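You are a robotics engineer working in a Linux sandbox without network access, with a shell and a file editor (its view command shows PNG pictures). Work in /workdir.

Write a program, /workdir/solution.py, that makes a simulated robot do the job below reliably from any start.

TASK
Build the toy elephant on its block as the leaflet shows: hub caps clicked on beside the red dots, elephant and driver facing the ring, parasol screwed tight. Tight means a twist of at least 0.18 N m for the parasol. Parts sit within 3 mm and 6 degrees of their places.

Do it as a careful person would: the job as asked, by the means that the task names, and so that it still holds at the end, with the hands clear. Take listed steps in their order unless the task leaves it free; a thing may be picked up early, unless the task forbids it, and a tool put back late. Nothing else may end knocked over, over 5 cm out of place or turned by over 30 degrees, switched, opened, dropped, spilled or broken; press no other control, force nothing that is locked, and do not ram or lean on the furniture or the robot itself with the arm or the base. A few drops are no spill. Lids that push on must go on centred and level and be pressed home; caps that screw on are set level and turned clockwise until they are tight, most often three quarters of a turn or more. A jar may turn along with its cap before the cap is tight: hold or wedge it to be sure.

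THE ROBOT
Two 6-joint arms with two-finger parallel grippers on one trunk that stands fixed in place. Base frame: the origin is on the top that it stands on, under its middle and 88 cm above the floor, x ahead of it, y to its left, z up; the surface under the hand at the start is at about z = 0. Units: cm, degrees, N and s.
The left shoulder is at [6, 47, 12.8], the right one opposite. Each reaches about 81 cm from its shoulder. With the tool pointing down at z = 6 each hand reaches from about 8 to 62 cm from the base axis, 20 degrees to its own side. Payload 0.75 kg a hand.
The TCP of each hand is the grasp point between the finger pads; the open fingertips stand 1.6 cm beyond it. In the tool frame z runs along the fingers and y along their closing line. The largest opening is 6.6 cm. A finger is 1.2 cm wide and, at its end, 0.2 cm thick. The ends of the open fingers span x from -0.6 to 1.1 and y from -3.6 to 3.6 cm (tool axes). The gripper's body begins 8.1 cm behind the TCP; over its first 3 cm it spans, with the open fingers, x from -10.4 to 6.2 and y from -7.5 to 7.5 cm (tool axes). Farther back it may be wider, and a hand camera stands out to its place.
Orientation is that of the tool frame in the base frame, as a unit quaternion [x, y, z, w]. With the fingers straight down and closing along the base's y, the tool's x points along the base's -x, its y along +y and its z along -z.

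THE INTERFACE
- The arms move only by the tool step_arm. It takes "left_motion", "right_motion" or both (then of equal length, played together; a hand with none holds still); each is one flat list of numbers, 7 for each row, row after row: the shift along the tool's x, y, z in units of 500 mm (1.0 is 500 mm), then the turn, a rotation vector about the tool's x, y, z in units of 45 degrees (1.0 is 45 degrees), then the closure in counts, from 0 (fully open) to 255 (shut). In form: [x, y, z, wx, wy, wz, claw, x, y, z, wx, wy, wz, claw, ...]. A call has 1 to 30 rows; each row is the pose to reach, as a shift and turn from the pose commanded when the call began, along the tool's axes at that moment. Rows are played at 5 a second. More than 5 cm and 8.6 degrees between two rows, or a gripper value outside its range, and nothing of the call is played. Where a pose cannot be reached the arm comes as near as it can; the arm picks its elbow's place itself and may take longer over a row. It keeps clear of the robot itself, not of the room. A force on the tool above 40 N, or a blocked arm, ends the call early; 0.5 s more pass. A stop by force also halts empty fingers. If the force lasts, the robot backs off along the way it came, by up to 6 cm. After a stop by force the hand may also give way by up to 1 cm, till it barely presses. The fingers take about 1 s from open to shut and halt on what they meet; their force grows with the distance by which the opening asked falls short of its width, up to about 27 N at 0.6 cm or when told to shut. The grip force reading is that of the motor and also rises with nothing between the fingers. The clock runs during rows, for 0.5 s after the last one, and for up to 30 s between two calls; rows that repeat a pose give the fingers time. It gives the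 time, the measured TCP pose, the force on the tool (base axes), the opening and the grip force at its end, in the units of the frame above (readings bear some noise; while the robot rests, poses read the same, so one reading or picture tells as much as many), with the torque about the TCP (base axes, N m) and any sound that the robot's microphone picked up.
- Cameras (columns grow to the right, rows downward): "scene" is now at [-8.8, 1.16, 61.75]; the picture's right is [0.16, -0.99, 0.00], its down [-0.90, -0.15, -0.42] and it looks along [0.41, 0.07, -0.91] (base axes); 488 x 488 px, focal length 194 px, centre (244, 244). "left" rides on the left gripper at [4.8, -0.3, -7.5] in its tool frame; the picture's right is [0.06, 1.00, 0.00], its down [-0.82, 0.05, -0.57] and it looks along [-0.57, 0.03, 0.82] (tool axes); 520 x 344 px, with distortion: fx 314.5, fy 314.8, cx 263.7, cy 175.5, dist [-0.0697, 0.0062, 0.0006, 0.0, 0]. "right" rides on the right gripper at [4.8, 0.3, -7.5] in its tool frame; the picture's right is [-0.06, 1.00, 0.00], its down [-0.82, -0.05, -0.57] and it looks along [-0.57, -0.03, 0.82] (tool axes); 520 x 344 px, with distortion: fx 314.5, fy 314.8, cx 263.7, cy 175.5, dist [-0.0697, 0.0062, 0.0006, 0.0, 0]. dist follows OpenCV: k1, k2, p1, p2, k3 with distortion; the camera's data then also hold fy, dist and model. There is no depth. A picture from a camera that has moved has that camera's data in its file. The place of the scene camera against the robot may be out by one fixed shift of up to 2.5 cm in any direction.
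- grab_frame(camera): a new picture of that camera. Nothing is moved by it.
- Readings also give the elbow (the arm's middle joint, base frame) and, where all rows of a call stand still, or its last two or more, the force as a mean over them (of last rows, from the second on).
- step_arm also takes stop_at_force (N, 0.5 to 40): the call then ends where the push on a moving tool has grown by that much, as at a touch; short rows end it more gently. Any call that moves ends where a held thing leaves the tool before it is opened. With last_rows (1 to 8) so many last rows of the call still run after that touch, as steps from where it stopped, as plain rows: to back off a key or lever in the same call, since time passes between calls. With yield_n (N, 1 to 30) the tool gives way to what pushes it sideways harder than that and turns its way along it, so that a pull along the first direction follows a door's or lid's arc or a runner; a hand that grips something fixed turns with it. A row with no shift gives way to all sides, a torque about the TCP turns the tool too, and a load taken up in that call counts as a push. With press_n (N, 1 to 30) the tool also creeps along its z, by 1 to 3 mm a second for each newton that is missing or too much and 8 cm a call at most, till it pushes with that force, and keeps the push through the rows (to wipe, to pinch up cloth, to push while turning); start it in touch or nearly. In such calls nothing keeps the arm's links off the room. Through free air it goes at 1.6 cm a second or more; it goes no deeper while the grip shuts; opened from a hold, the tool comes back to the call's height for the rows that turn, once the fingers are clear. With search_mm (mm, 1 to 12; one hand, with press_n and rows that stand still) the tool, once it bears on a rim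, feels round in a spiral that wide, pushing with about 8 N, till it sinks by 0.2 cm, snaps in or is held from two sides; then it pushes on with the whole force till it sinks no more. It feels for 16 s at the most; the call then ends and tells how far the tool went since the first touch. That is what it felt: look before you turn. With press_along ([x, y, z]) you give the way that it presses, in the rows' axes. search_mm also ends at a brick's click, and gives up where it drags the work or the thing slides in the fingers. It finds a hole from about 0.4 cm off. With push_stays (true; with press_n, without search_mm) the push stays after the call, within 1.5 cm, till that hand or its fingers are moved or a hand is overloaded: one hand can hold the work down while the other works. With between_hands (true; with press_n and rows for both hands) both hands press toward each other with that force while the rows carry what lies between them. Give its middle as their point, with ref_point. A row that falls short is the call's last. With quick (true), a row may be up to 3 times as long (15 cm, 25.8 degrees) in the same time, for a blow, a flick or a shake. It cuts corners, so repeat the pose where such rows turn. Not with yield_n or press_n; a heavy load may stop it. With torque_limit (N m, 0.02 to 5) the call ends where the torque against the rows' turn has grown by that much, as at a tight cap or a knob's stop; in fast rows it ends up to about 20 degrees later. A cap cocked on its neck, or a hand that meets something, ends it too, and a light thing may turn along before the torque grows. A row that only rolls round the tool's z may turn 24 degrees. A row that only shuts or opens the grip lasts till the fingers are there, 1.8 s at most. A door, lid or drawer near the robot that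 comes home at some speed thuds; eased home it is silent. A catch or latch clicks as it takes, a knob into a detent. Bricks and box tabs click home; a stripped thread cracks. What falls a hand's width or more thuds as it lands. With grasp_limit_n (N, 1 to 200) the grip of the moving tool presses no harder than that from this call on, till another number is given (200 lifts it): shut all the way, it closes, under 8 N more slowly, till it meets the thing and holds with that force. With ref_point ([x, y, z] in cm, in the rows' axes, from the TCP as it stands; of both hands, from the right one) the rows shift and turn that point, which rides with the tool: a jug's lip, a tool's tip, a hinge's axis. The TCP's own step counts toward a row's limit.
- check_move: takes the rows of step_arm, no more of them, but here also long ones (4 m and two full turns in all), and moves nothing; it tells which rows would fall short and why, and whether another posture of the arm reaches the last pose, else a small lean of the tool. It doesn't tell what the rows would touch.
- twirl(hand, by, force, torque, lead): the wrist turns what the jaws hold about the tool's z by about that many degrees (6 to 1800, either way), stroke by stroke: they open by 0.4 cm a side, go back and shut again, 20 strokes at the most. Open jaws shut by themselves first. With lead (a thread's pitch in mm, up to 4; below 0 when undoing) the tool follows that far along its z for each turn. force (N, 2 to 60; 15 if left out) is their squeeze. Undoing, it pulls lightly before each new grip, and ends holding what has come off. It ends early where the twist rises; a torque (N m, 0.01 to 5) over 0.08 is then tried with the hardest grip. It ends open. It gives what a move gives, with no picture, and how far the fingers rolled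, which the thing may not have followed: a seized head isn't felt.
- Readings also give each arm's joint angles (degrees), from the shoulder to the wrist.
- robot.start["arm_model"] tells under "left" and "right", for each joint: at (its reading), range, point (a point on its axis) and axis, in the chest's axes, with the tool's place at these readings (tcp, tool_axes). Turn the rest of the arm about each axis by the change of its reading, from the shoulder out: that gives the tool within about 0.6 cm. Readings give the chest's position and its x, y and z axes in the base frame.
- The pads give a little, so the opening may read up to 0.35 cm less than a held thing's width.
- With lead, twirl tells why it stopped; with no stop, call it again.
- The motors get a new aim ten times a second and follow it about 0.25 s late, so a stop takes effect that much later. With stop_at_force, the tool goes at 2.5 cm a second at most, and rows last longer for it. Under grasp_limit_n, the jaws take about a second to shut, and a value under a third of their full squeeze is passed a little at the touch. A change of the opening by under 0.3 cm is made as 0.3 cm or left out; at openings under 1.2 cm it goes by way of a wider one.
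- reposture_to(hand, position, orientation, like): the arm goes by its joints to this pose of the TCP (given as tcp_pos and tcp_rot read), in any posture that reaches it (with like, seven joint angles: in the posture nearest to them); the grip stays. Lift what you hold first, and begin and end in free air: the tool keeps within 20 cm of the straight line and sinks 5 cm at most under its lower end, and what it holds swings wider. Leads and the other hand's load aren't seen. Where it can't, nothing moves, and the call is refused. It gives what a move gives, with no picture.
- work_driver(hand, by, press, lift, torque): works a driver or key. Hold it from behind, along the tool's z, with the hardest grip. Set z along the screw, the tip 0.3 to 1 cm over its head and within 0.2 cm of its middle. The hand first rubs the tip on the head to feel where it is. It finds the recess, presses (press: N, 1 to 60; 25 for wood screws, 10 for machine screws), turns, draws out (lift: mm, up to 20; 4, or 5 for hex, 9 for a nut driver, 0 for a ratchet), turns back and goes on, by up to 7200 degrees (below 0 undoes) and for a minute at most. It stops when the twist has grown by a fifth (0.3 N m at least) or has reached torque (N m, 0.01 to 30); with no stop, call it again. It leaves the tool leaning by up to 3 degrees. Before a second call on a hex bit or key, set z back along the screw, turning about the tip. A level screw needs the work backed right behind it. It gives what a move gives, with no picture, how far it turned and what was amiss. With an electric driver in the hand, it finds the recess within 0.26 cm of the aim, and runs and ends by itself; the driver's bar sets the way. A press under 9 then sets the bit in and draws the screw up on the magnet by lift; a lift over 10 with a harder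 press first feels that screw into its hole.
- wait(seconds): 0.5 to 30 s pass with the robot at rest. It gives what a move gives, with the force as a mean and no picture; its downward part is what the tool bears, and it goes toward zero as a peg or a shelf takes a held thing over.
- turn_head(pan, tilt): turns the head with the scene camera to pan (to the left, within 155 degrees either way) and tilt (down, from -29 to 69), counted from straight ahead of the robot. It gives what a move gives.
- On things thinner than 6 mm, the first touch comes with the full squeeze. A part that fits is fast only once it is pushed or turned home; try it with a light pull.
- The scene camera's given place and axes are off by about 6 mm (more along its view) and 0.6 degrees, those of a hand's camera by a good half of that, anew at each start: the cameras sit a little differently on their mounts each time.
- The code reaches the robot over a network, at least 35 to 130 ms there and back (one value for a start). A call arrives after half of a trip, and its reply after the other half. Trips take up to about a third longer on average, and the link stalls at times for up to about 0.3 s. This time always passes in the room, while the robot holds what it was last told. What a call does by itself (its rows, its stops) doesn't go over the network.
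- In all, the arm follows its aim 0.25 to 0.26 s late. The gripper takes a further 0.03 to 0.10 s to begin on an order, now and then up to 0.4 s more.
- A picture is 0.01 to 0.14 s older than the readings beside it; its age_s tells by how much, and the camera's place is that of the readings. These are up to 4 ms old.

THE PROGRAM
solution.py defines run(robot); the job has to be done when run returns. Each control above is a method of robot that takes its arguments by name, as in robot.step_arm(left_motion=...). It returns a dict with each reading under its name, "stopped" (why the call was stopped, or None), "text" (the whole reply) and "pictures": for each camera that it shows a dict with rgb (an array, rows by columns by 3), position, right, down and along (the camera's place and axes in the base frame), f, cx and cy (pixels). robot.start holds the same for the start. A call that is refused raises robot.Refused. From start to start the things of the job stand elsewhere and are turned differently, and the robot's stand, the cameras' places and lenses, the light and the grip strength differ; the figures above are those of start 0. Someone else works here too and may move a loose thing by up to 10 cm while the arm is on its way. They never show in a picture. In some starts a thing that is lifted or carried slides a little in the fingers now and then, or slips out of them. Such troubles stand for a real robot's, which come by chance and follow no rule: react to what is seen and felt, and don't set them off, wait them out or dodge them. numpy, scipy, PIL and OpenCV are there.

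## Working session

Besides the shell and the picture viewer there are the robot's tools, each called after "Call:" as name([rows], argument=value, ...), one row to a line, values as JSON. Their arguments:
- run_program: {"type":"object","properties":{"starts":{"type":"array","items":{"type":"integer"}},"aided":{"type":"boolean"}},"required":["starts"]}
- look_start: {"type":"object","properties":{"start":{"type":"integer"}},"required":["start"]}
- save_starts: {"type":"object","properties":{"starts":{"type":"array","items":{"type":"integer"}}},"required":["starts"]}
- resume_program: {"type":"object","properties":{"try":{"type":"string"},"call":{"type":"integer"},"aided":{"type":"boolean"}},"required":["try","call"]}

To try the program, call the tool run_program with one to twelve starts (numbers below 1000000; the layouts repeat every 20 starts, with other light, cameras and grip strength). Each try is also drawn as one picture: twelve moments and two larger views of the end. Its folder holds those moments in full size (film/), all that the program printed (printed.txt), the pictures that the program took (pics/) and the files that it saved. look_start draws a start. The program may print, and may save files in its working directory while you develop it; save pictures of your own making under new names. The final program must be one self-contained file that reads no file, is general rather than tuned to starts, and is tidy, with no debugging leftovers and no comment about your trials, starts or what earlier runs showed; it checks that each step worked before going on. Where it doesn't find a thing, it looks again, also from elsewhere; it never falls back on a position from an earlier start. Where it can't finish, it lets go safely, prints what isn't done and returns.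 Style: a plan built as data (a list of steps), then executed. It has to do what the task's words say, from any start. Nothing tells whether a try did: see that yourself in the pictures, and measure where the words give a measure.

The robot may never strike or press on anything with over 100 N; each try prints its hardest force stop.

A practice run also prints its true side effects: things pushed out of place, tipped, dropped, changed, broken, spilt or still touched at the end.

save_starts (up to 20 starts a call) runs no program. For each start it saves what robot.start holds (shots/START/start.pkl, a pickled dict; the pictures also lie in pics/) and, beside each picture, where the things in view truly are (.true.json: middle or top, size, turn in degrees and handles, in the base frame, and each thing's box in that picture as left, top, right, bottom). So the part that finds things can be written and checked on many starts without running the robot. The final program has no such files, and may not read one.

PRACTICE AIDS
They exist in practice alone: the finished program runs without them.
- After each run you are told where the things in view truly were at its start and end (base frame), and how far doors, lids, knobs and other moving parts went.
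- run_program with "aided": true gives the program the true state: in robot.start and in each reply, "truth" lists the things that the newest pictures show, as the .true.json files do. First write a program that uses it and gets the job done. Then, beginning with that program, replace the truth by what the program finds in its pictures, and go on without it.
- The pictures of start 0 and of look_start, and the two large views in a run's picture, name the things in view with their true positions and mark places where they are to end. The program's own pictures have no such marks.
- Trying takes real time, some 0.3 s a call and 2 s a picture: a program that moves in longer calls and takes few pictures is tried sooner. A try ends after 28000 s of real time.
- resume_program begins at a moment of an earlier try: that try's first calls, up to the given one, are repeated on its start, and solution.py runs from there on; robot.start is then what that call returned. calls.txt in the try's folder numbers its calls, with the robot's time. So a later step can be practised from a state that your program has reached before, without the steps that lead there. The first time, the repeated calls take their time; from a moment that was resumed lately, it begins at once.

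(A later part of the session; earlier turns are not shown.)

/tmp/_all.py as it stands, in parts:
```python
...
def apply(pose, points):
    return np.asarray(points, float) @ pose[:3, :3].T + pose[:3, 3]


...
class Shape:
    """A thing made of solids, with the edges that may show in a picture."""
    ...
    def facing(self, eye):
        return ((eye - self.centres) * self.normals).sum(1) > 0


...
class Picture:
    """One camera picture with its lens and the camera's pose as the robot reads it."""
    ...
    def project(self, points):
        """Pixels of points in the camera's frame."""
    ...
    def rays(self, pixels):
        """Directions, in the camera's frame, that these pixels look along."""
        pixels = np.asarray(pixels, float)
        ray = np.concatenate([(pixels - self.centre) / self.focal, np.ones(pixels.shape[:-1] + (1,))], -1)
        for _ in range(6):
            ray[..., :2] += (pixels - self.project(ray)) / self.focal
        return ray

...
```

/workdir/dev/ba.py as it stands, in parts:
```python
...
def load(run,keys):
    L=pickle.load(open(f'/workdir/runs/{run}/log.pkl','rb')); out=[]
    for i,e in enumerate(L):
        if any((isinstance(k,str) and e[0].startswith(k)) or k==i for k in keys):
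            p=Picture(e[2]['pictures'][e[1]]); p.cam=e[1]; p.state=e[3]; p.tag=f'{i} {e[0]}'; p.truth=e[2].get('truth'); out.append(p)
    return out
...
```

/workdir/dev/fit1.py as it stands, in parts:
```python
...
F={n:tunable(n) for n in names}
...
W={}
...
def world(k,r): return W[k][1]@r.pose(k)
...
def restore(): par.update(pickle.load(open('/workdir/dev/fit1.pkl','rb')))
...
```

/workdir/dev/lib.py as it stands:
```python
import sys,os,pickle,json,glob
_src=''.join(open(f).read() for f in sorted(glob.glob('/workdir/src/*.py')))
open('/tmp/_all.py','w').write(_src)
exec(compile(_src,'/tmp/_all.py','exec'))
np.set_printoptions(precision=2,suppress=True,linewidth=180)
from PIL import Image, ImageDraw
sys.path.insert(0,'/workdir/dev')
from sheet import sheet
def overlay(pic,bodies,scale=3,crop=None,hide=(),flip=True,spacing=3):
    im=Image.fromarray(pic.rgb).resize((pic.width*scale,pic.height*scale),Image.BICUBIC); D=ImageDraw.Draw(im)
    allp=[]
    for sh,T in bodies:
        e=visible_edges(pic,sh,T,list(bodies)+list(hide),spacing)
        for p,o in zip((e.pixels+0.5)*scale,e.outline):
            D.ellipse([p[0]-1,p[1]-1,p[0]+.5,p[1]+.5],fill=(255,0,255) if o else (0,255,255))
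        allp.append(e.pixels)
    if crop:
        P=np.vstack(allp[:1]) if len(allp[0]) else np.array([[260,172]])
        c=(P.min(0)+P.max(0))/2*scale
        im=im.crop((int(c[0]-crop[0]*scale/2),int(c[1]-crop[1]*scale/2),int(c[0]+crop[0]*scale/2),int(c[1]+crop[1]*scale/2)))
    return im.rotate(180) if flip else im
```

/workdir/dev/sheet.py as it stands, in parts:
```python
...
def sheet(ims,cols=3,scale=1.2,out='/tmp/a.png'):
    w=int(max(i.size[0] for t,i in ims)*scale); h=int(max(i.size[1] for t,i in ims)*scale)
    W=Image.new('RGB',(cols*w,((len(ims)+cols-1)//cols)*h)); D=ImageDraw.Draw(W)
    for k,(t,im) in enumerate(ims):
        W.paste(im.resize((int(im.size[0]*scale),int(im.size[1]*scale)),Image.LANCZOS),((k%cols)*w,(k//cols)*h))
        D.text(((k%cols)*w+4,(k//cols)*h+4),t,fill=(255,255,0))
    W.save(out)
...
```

View /tmp/a.png

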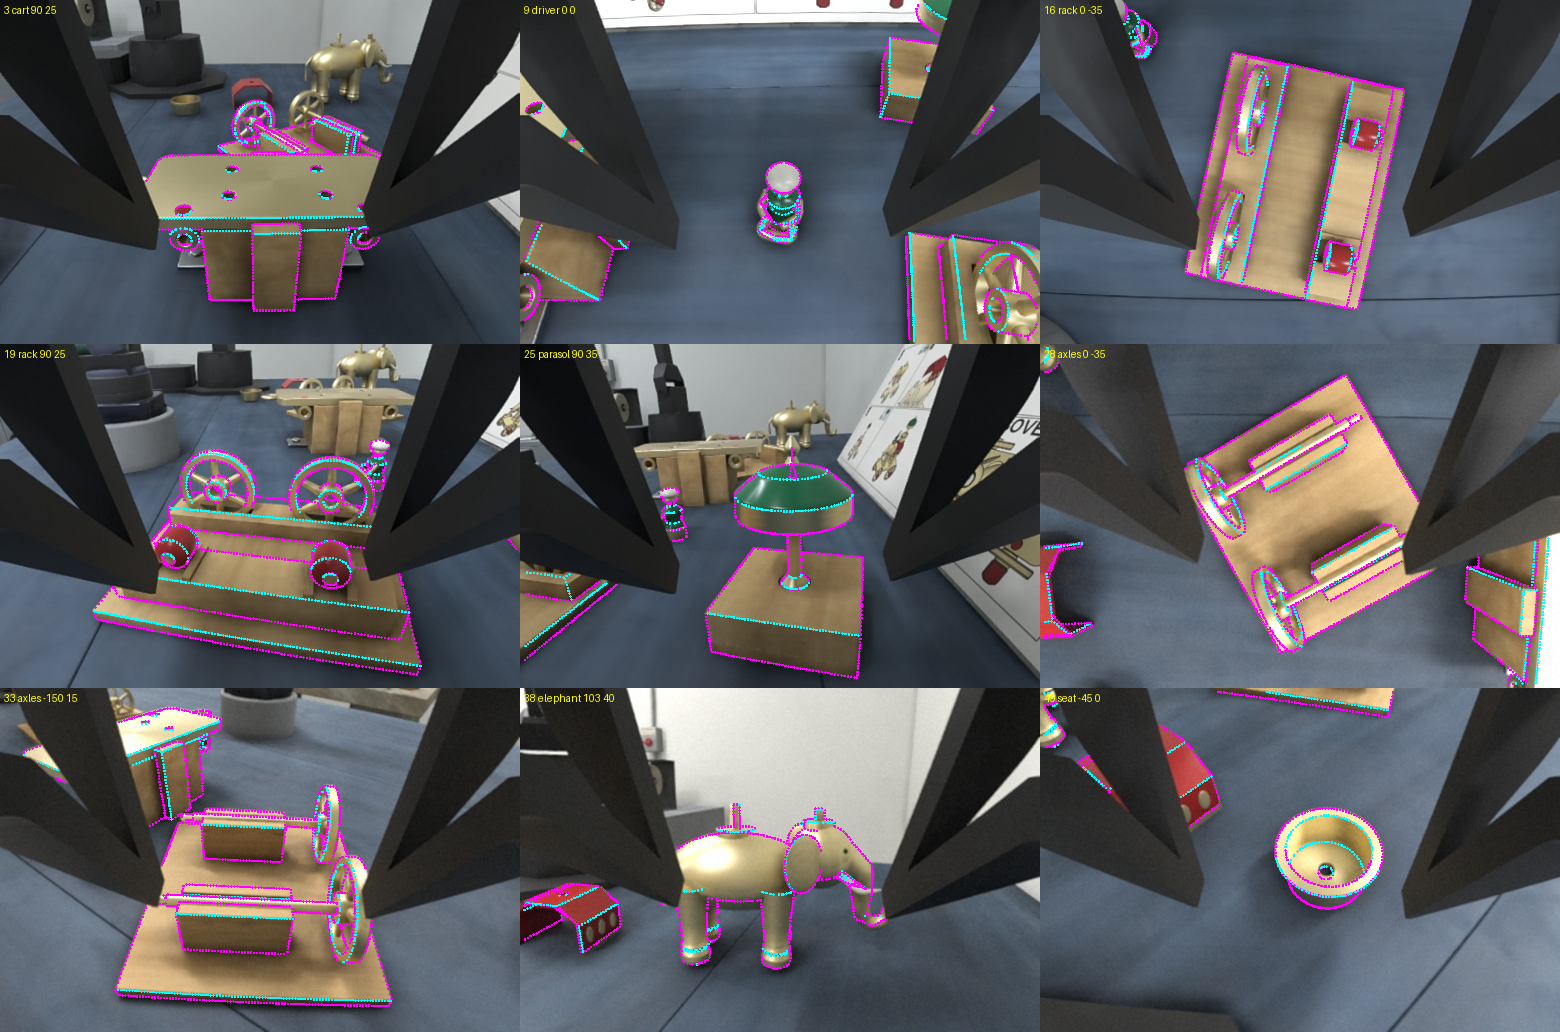

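```bash
cd /workdir; cat > /tmp/t.py <<'E'
import sys; sys.path.insert(0,'dev')
from ba import *
ims=[]; 
def feat(rgb):
    L=np.log(cv2.GaussianBlur(rgb.astype(np.float32),(0,0),.6)+8); return np.dstack([L[...,0]-L[...,2],L[...,1]-(L[...,0]+L[...,2])/2,L.mean(2)])
for s in range(20):
    st=pickle.load(open(f'shots/{s}/start.pkl','rb')); out=[]
    for cam in('scene','left','right'):
        p=Picture(st['pictures'][cam]); f=feat(p.rgb)
        uv=np.stack(np.meshgrid(np.arange(p.width),np.arange(p.height)),-1)[::4,::4]; r=p.rays(uv)@p.read_pose[:3,:3].T
        g=p.read_pose[:3,3]-r*(p.read_pose[2,3]/np.minimum(r[...,2:],-1e-3))
        m=(g[...,0]>5)&(g[...,0]<55)&(abs(g[...,1])<42)
        if cam!='scene': m&=uv[...,1]<90
        v=f[::4,::4][m]; ref=np.median(v[v[:,0]<np.percentile(v[:,0],50)],0) if len(v)>20 else np.zeros(3); out.append(ref)
        if cam=='scene' and s in(0,4,7,12,15,17):
            d=f-ref; c=(120,370,130,330) 
            ims.append((f'{s}',Image.fromarray(p.rgb).crop((90,130,400,330))))
            ims.append(('warm',Image.fromarray(np.clip(np.dstack([d[...,0]*150+30,d[...,1]*400+100,d[...,2]*100+100]),0,255).astype(np.uint8)).crop((90,130,400,330))))
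    print(s,*out)
sheet(ims,4,1.6)
for p in load('004_start1',[0,3,9,16,19,25,28,34,38,44,49]):
    f=feat(p.rgb)[:90].reshape(-1,3); print(p.tag,np.median(f[f[:,0]<np.percentile(f[:,0],30)],0),end='; ')
E
python3 /tmp/t.py
```

```text
0 [-0.23 -0.01  4.41] [-0.22 -0.01  4.46] [-0.19 -0.02  4.29]
1 [-0.37  0.01  4.36] [-0.24 -0.    4.56] [-0.34  0.    4.36]
2 [-0.42  0.03  4.37] [-0.27  0.01  4.35] [-0.31  0.01  4.27]
3 [-0.35 -0.01  4.19] [-0.36 -0.01  4.1 ] [-0.41 -0.02  3.8 ]
4 [-0.44 -0.01  4.14] [-0.47  0.    4.13] [-0.42 -0.01  4.36]
5 [-0.34  0.01  4.09] [-0.39  0.02  4.04] [-0.58  0.    4.12]
6 [-0.33 -0.01  4.17] [-0.28  0.    4.12] [-0.32  0.01  4.15]
7 [-0.21 -0.01  4.16] [-0.3   0.01  4.12] [-0.31  0.01  4.23]
8 [-0.29 -0.03  4.3 ] [-0.34 -0.02  4.07] [-0.3  -0.03  4.19]
9 [-0.36  0.    4.44] [-0.36 -0.    4.39] [-0.35 -0.01  4.24]
10 [-0.26 -0.03  4.52] [-0.29 -0.02  4.39] [-0.31 -0.    4.36]
11 [-0.3   0.02  4.18] [-0.29  0.01  4.1 ] [-0.39  0.01  4.13]
12 [-0.05 -0.02  4.14] [-0.26  0.01  4.08] [-0.14  0.    4.08]
13 [-0.49  0.02  4.22] [-0.37 -0.01  4.48] [-0.37 -0.    4.24]
14 [-0.31  0.01  4.51] [-0.33  0.01  4.38] [-0.28  0.    4.42]
15 [-0.34  0.02  4.41] [-0.32  0.01  4.43] [-0.3  -0.    4.45]
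16 [-0.35  0.    4.41] [-0.34 -0.    4.35] [-0.28 -0.01  4.49]
17 [-0.32 -0.    4.17] [-0.29  0.    4.06] [-0.26 -0.01  4.21]
18 [-0.33 -0.01  4.28] [-0.35 -0.01  4.33] [-0.29 -0.02  4.38]
19 [-0.31  0.02  4.21] [-0.18 -0.    4.13] [-0.29  0.01  4.25]
0 cart 0 -35 [-0.31 -0.    4.54]; 3 cart 90 25 [-0.32  0.    4.5 ]; 9 driver 0 0 [-0.33 -0.    4.68]; 16 rack 0 -35 [-0.33 -0.    4.64]; 19 rack 90 25 [-0.33  0.    4.41]; 25 parasol 90 35 [-0.32  0.    4.34]; 28 axles 0 -35 [-0.24 -0.    4.8 ]; 34 elephant 13 -35 [-0.24 -0.    4.88]; 38 elephant 103 40 [-0.26  0.    4.47]; 44 saddle 7 0 [-0.27 -0.    4.84]; 49 seat -45 0 [-0.27 -0.    4.57]; 
```

View /tmp/a.png

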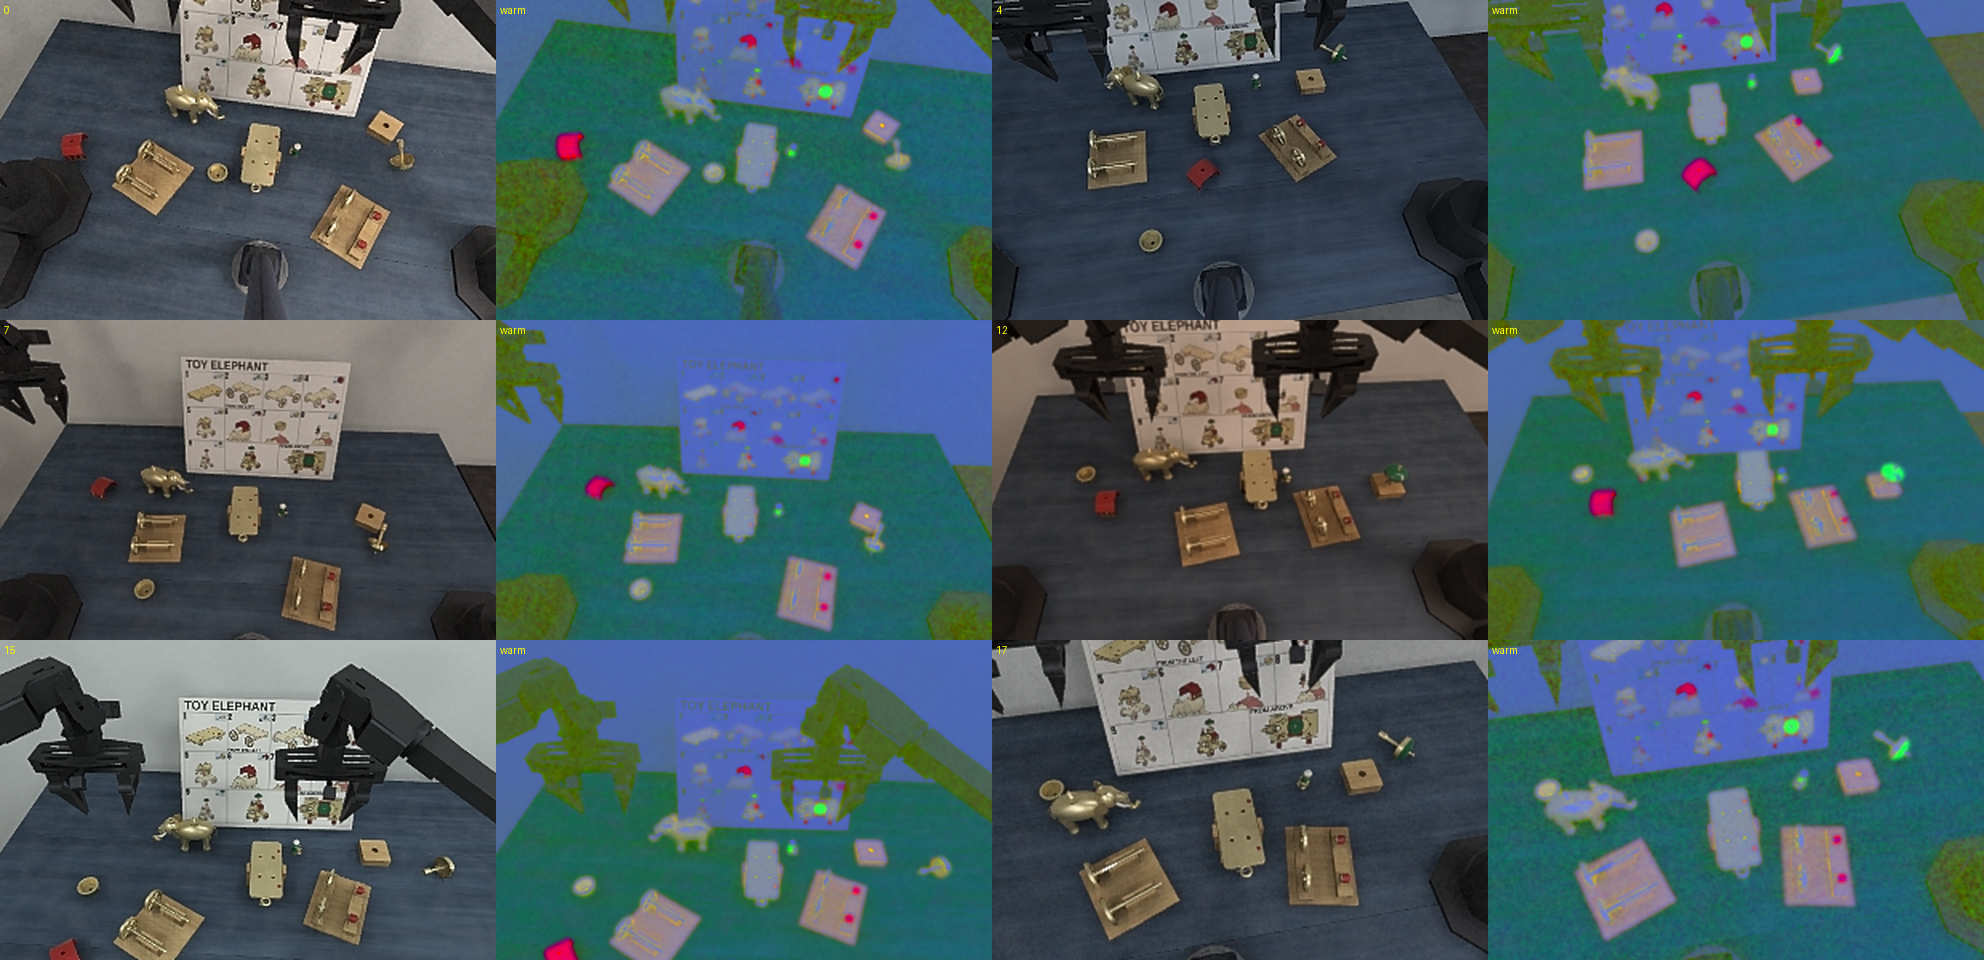

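```bash
cd /workdir; cat > /tmp/t.py <<'E'
import sys; sys.path.insert(0,'dev')
from fit1 import *
restore()
def feat(rgb):
    L=np.log(cv2.GaussianBlur(rgb.astype(np.float32),(0,0),.6)+8); return np.dstack([L[...,0]-L[...,2],L[...,1]-(L[...,0]+L[...,2])/2,L.mean(2)])
SH={n:Shape(*F[n](par)) for n in names}; S={}
for p in pics:
    C=inv(p.campose(par)); B=[(SH[W[k][0]],C@world(k,par)) for k in W]+[(p.fingers,inv(p.mount(par)))]
    lab=np.full((344,520),9,np.uint8); T=[]
    for sh,P in B:
        f=sh.facing(inv(P)[:3,3]); c=apply(P,sh.vertices)[sh.faces[f]]
        T+=[(t[:,2].mean()-(3 if col in(RED,HOLE) and sh is SH['cart'] else 0),p.project(t),col) for t,col in zip(c,sh.face_colour[f]) if t[:,2].min()>.3]
    for z,t,col in sorted(T,key=lambda r:-r[0]): cv2.fillConvexPoly(lab,np.round(t).astype(np.int32),int(col))
    f=feat(p.rgb); uv=np.stack(np.meshgrid(np.arange(520),np.arange(344)),-1); cp=p.campose(par); r=p.rays(uv)@cp[:3,:3].T; g=cp[:3,3]-r*(cp[2,3]/np.minimum(r[...,2:],-1e-3))
    lab[(lab==9)&(g[...,0]>8)&(g[...,0]<38)&(abs(g[...,1])<38)]=7
    if (lab==7).sum()<3000: continue
    ref=np.median(f[lab==7],0); ref[:2]=[-.33,0] if p.cam=='right' else [-.26,0]
    for c in range(8):
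        m=ndimage.binary_erosion(lab==c,iterations=2); S.setdefault((c,p.cam),[]).append((f[m]-ref)[::3])
for (c,cam),v in sorted(S.items()):
    v=np.vstack(v)
    if len(v): print('BRASS WOOD RED GREEN WHITE BLACK HOLE TABLE'.split()[c],cam,len(v),*np.percentile(v,[3,16,50,84,97],axis=0).T)
E
time python3 /tmp/t.py
```

```text
BRASS left 88171 [0.26 0.46 0.61 0.75 0.99] [0.   0.07 0.1  0.12 0.18] [-0.35 -0.01  0.41  0.72  0.89]
BRASS right 73833 [0.31 0.53 0.62 0.68 0.96] [0.01 0.07 0.1  0.11 0.15] [-0.23  0.17  0.56  0.8   1.11]
WOOD left 92439 [0.66 0.73 0.79 0.85 0.93] [0.06 0.07 0.08 0.09 0.11] [-0.59 -0.24  0.29  0.56  0.68]
WOOD right 144026 [0.67 0.73 0.79 0.84 0.92] [0.06 0.07 0.08 0.09 0.1 ] [-0.37 -0.07  0.27  0.54  0.69]
RED left 28709 [0.48 0.88 1.18 1.36 1.49] [-0.56 -0.5  -0.41 -0.29 -0.04] [-0.98 -0.35 -0.09  0.11  0.53]
RED right 3633 [0.65 0.95 1.24 1.39 1.48] [-0.55 -0.49 -0.41 -0.25 -0.06] [-0.71 -0.35 -0.09  0.16  0.46]
GREEN left 413 [-0.09  0.05  0.39  0.67  0.76] [0.06 0.11 0.17 0.46 0.56] [-0.29 -0.16  0.17  0.39  0.77]
GREEN right 11899 [-0.28 -0.16  0.    0.3   0.72] [0.1  0.2  0.46 0.59 0.69] [-0.79 -0.41 -0.17  0.09  0.48]
WHITE left 301 [0.2  0.32 0.36 0.47 0.56] [0.01 0.02 0.03 0.07 0.1 ] [-0.51 -0.27  0.08  0.51  0.69]
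WHITE right 1679 [0.33 0.34 0.36 0.37 0.39] [0.01 0.02 0.02 0.03 0.03] [0.31 0.62 0.77 0.91 1.05]
BLACK left 389766 [0.18 0.25 0.3  0.36 0.45] [-0.04 -0.01  0.01  0.03  0.04] [-1.35 -1.06 -0.78 -0.6  -0.34]
BLACK right 410722 [0.17 0.25 0.29 0.35 0.43] [-0.01 -0.    0.01  0.02  0.04] [-1.25 -0.99 -0.76 -0.6  -0.38]
HOLE left 362 [0.1  0.52 0.97 1.29 1.42] [-0.54 -0.37  0.11  0.21  0.26] [-1.18 -0.87 -0.53 -0.1   0.37]
HOLE right 903 [0.57 0.7  0.93 1.19 1.45] [0.07 0.1  0.13 0.2  0.28] [-1.26 -0.85 -0.39  0.04  0.54]
TABLE left 357025 [-0.03 -0.01  0.03  0.07  0.13] [-0.02 -0.01 -0.    0.01  0.02] [-0.58 -0.21  0.    0.15  0.27]
TABLE right 479566 [-0.03 -0.01  0.02  0.05  0.08] [-0.01 -0.01  0.    0.01  0.02] [-0.46 -0.21  0.    0.16  0.3 ]
real	0m12.764s
user	0m12.254s
sys	0m0.617s
```

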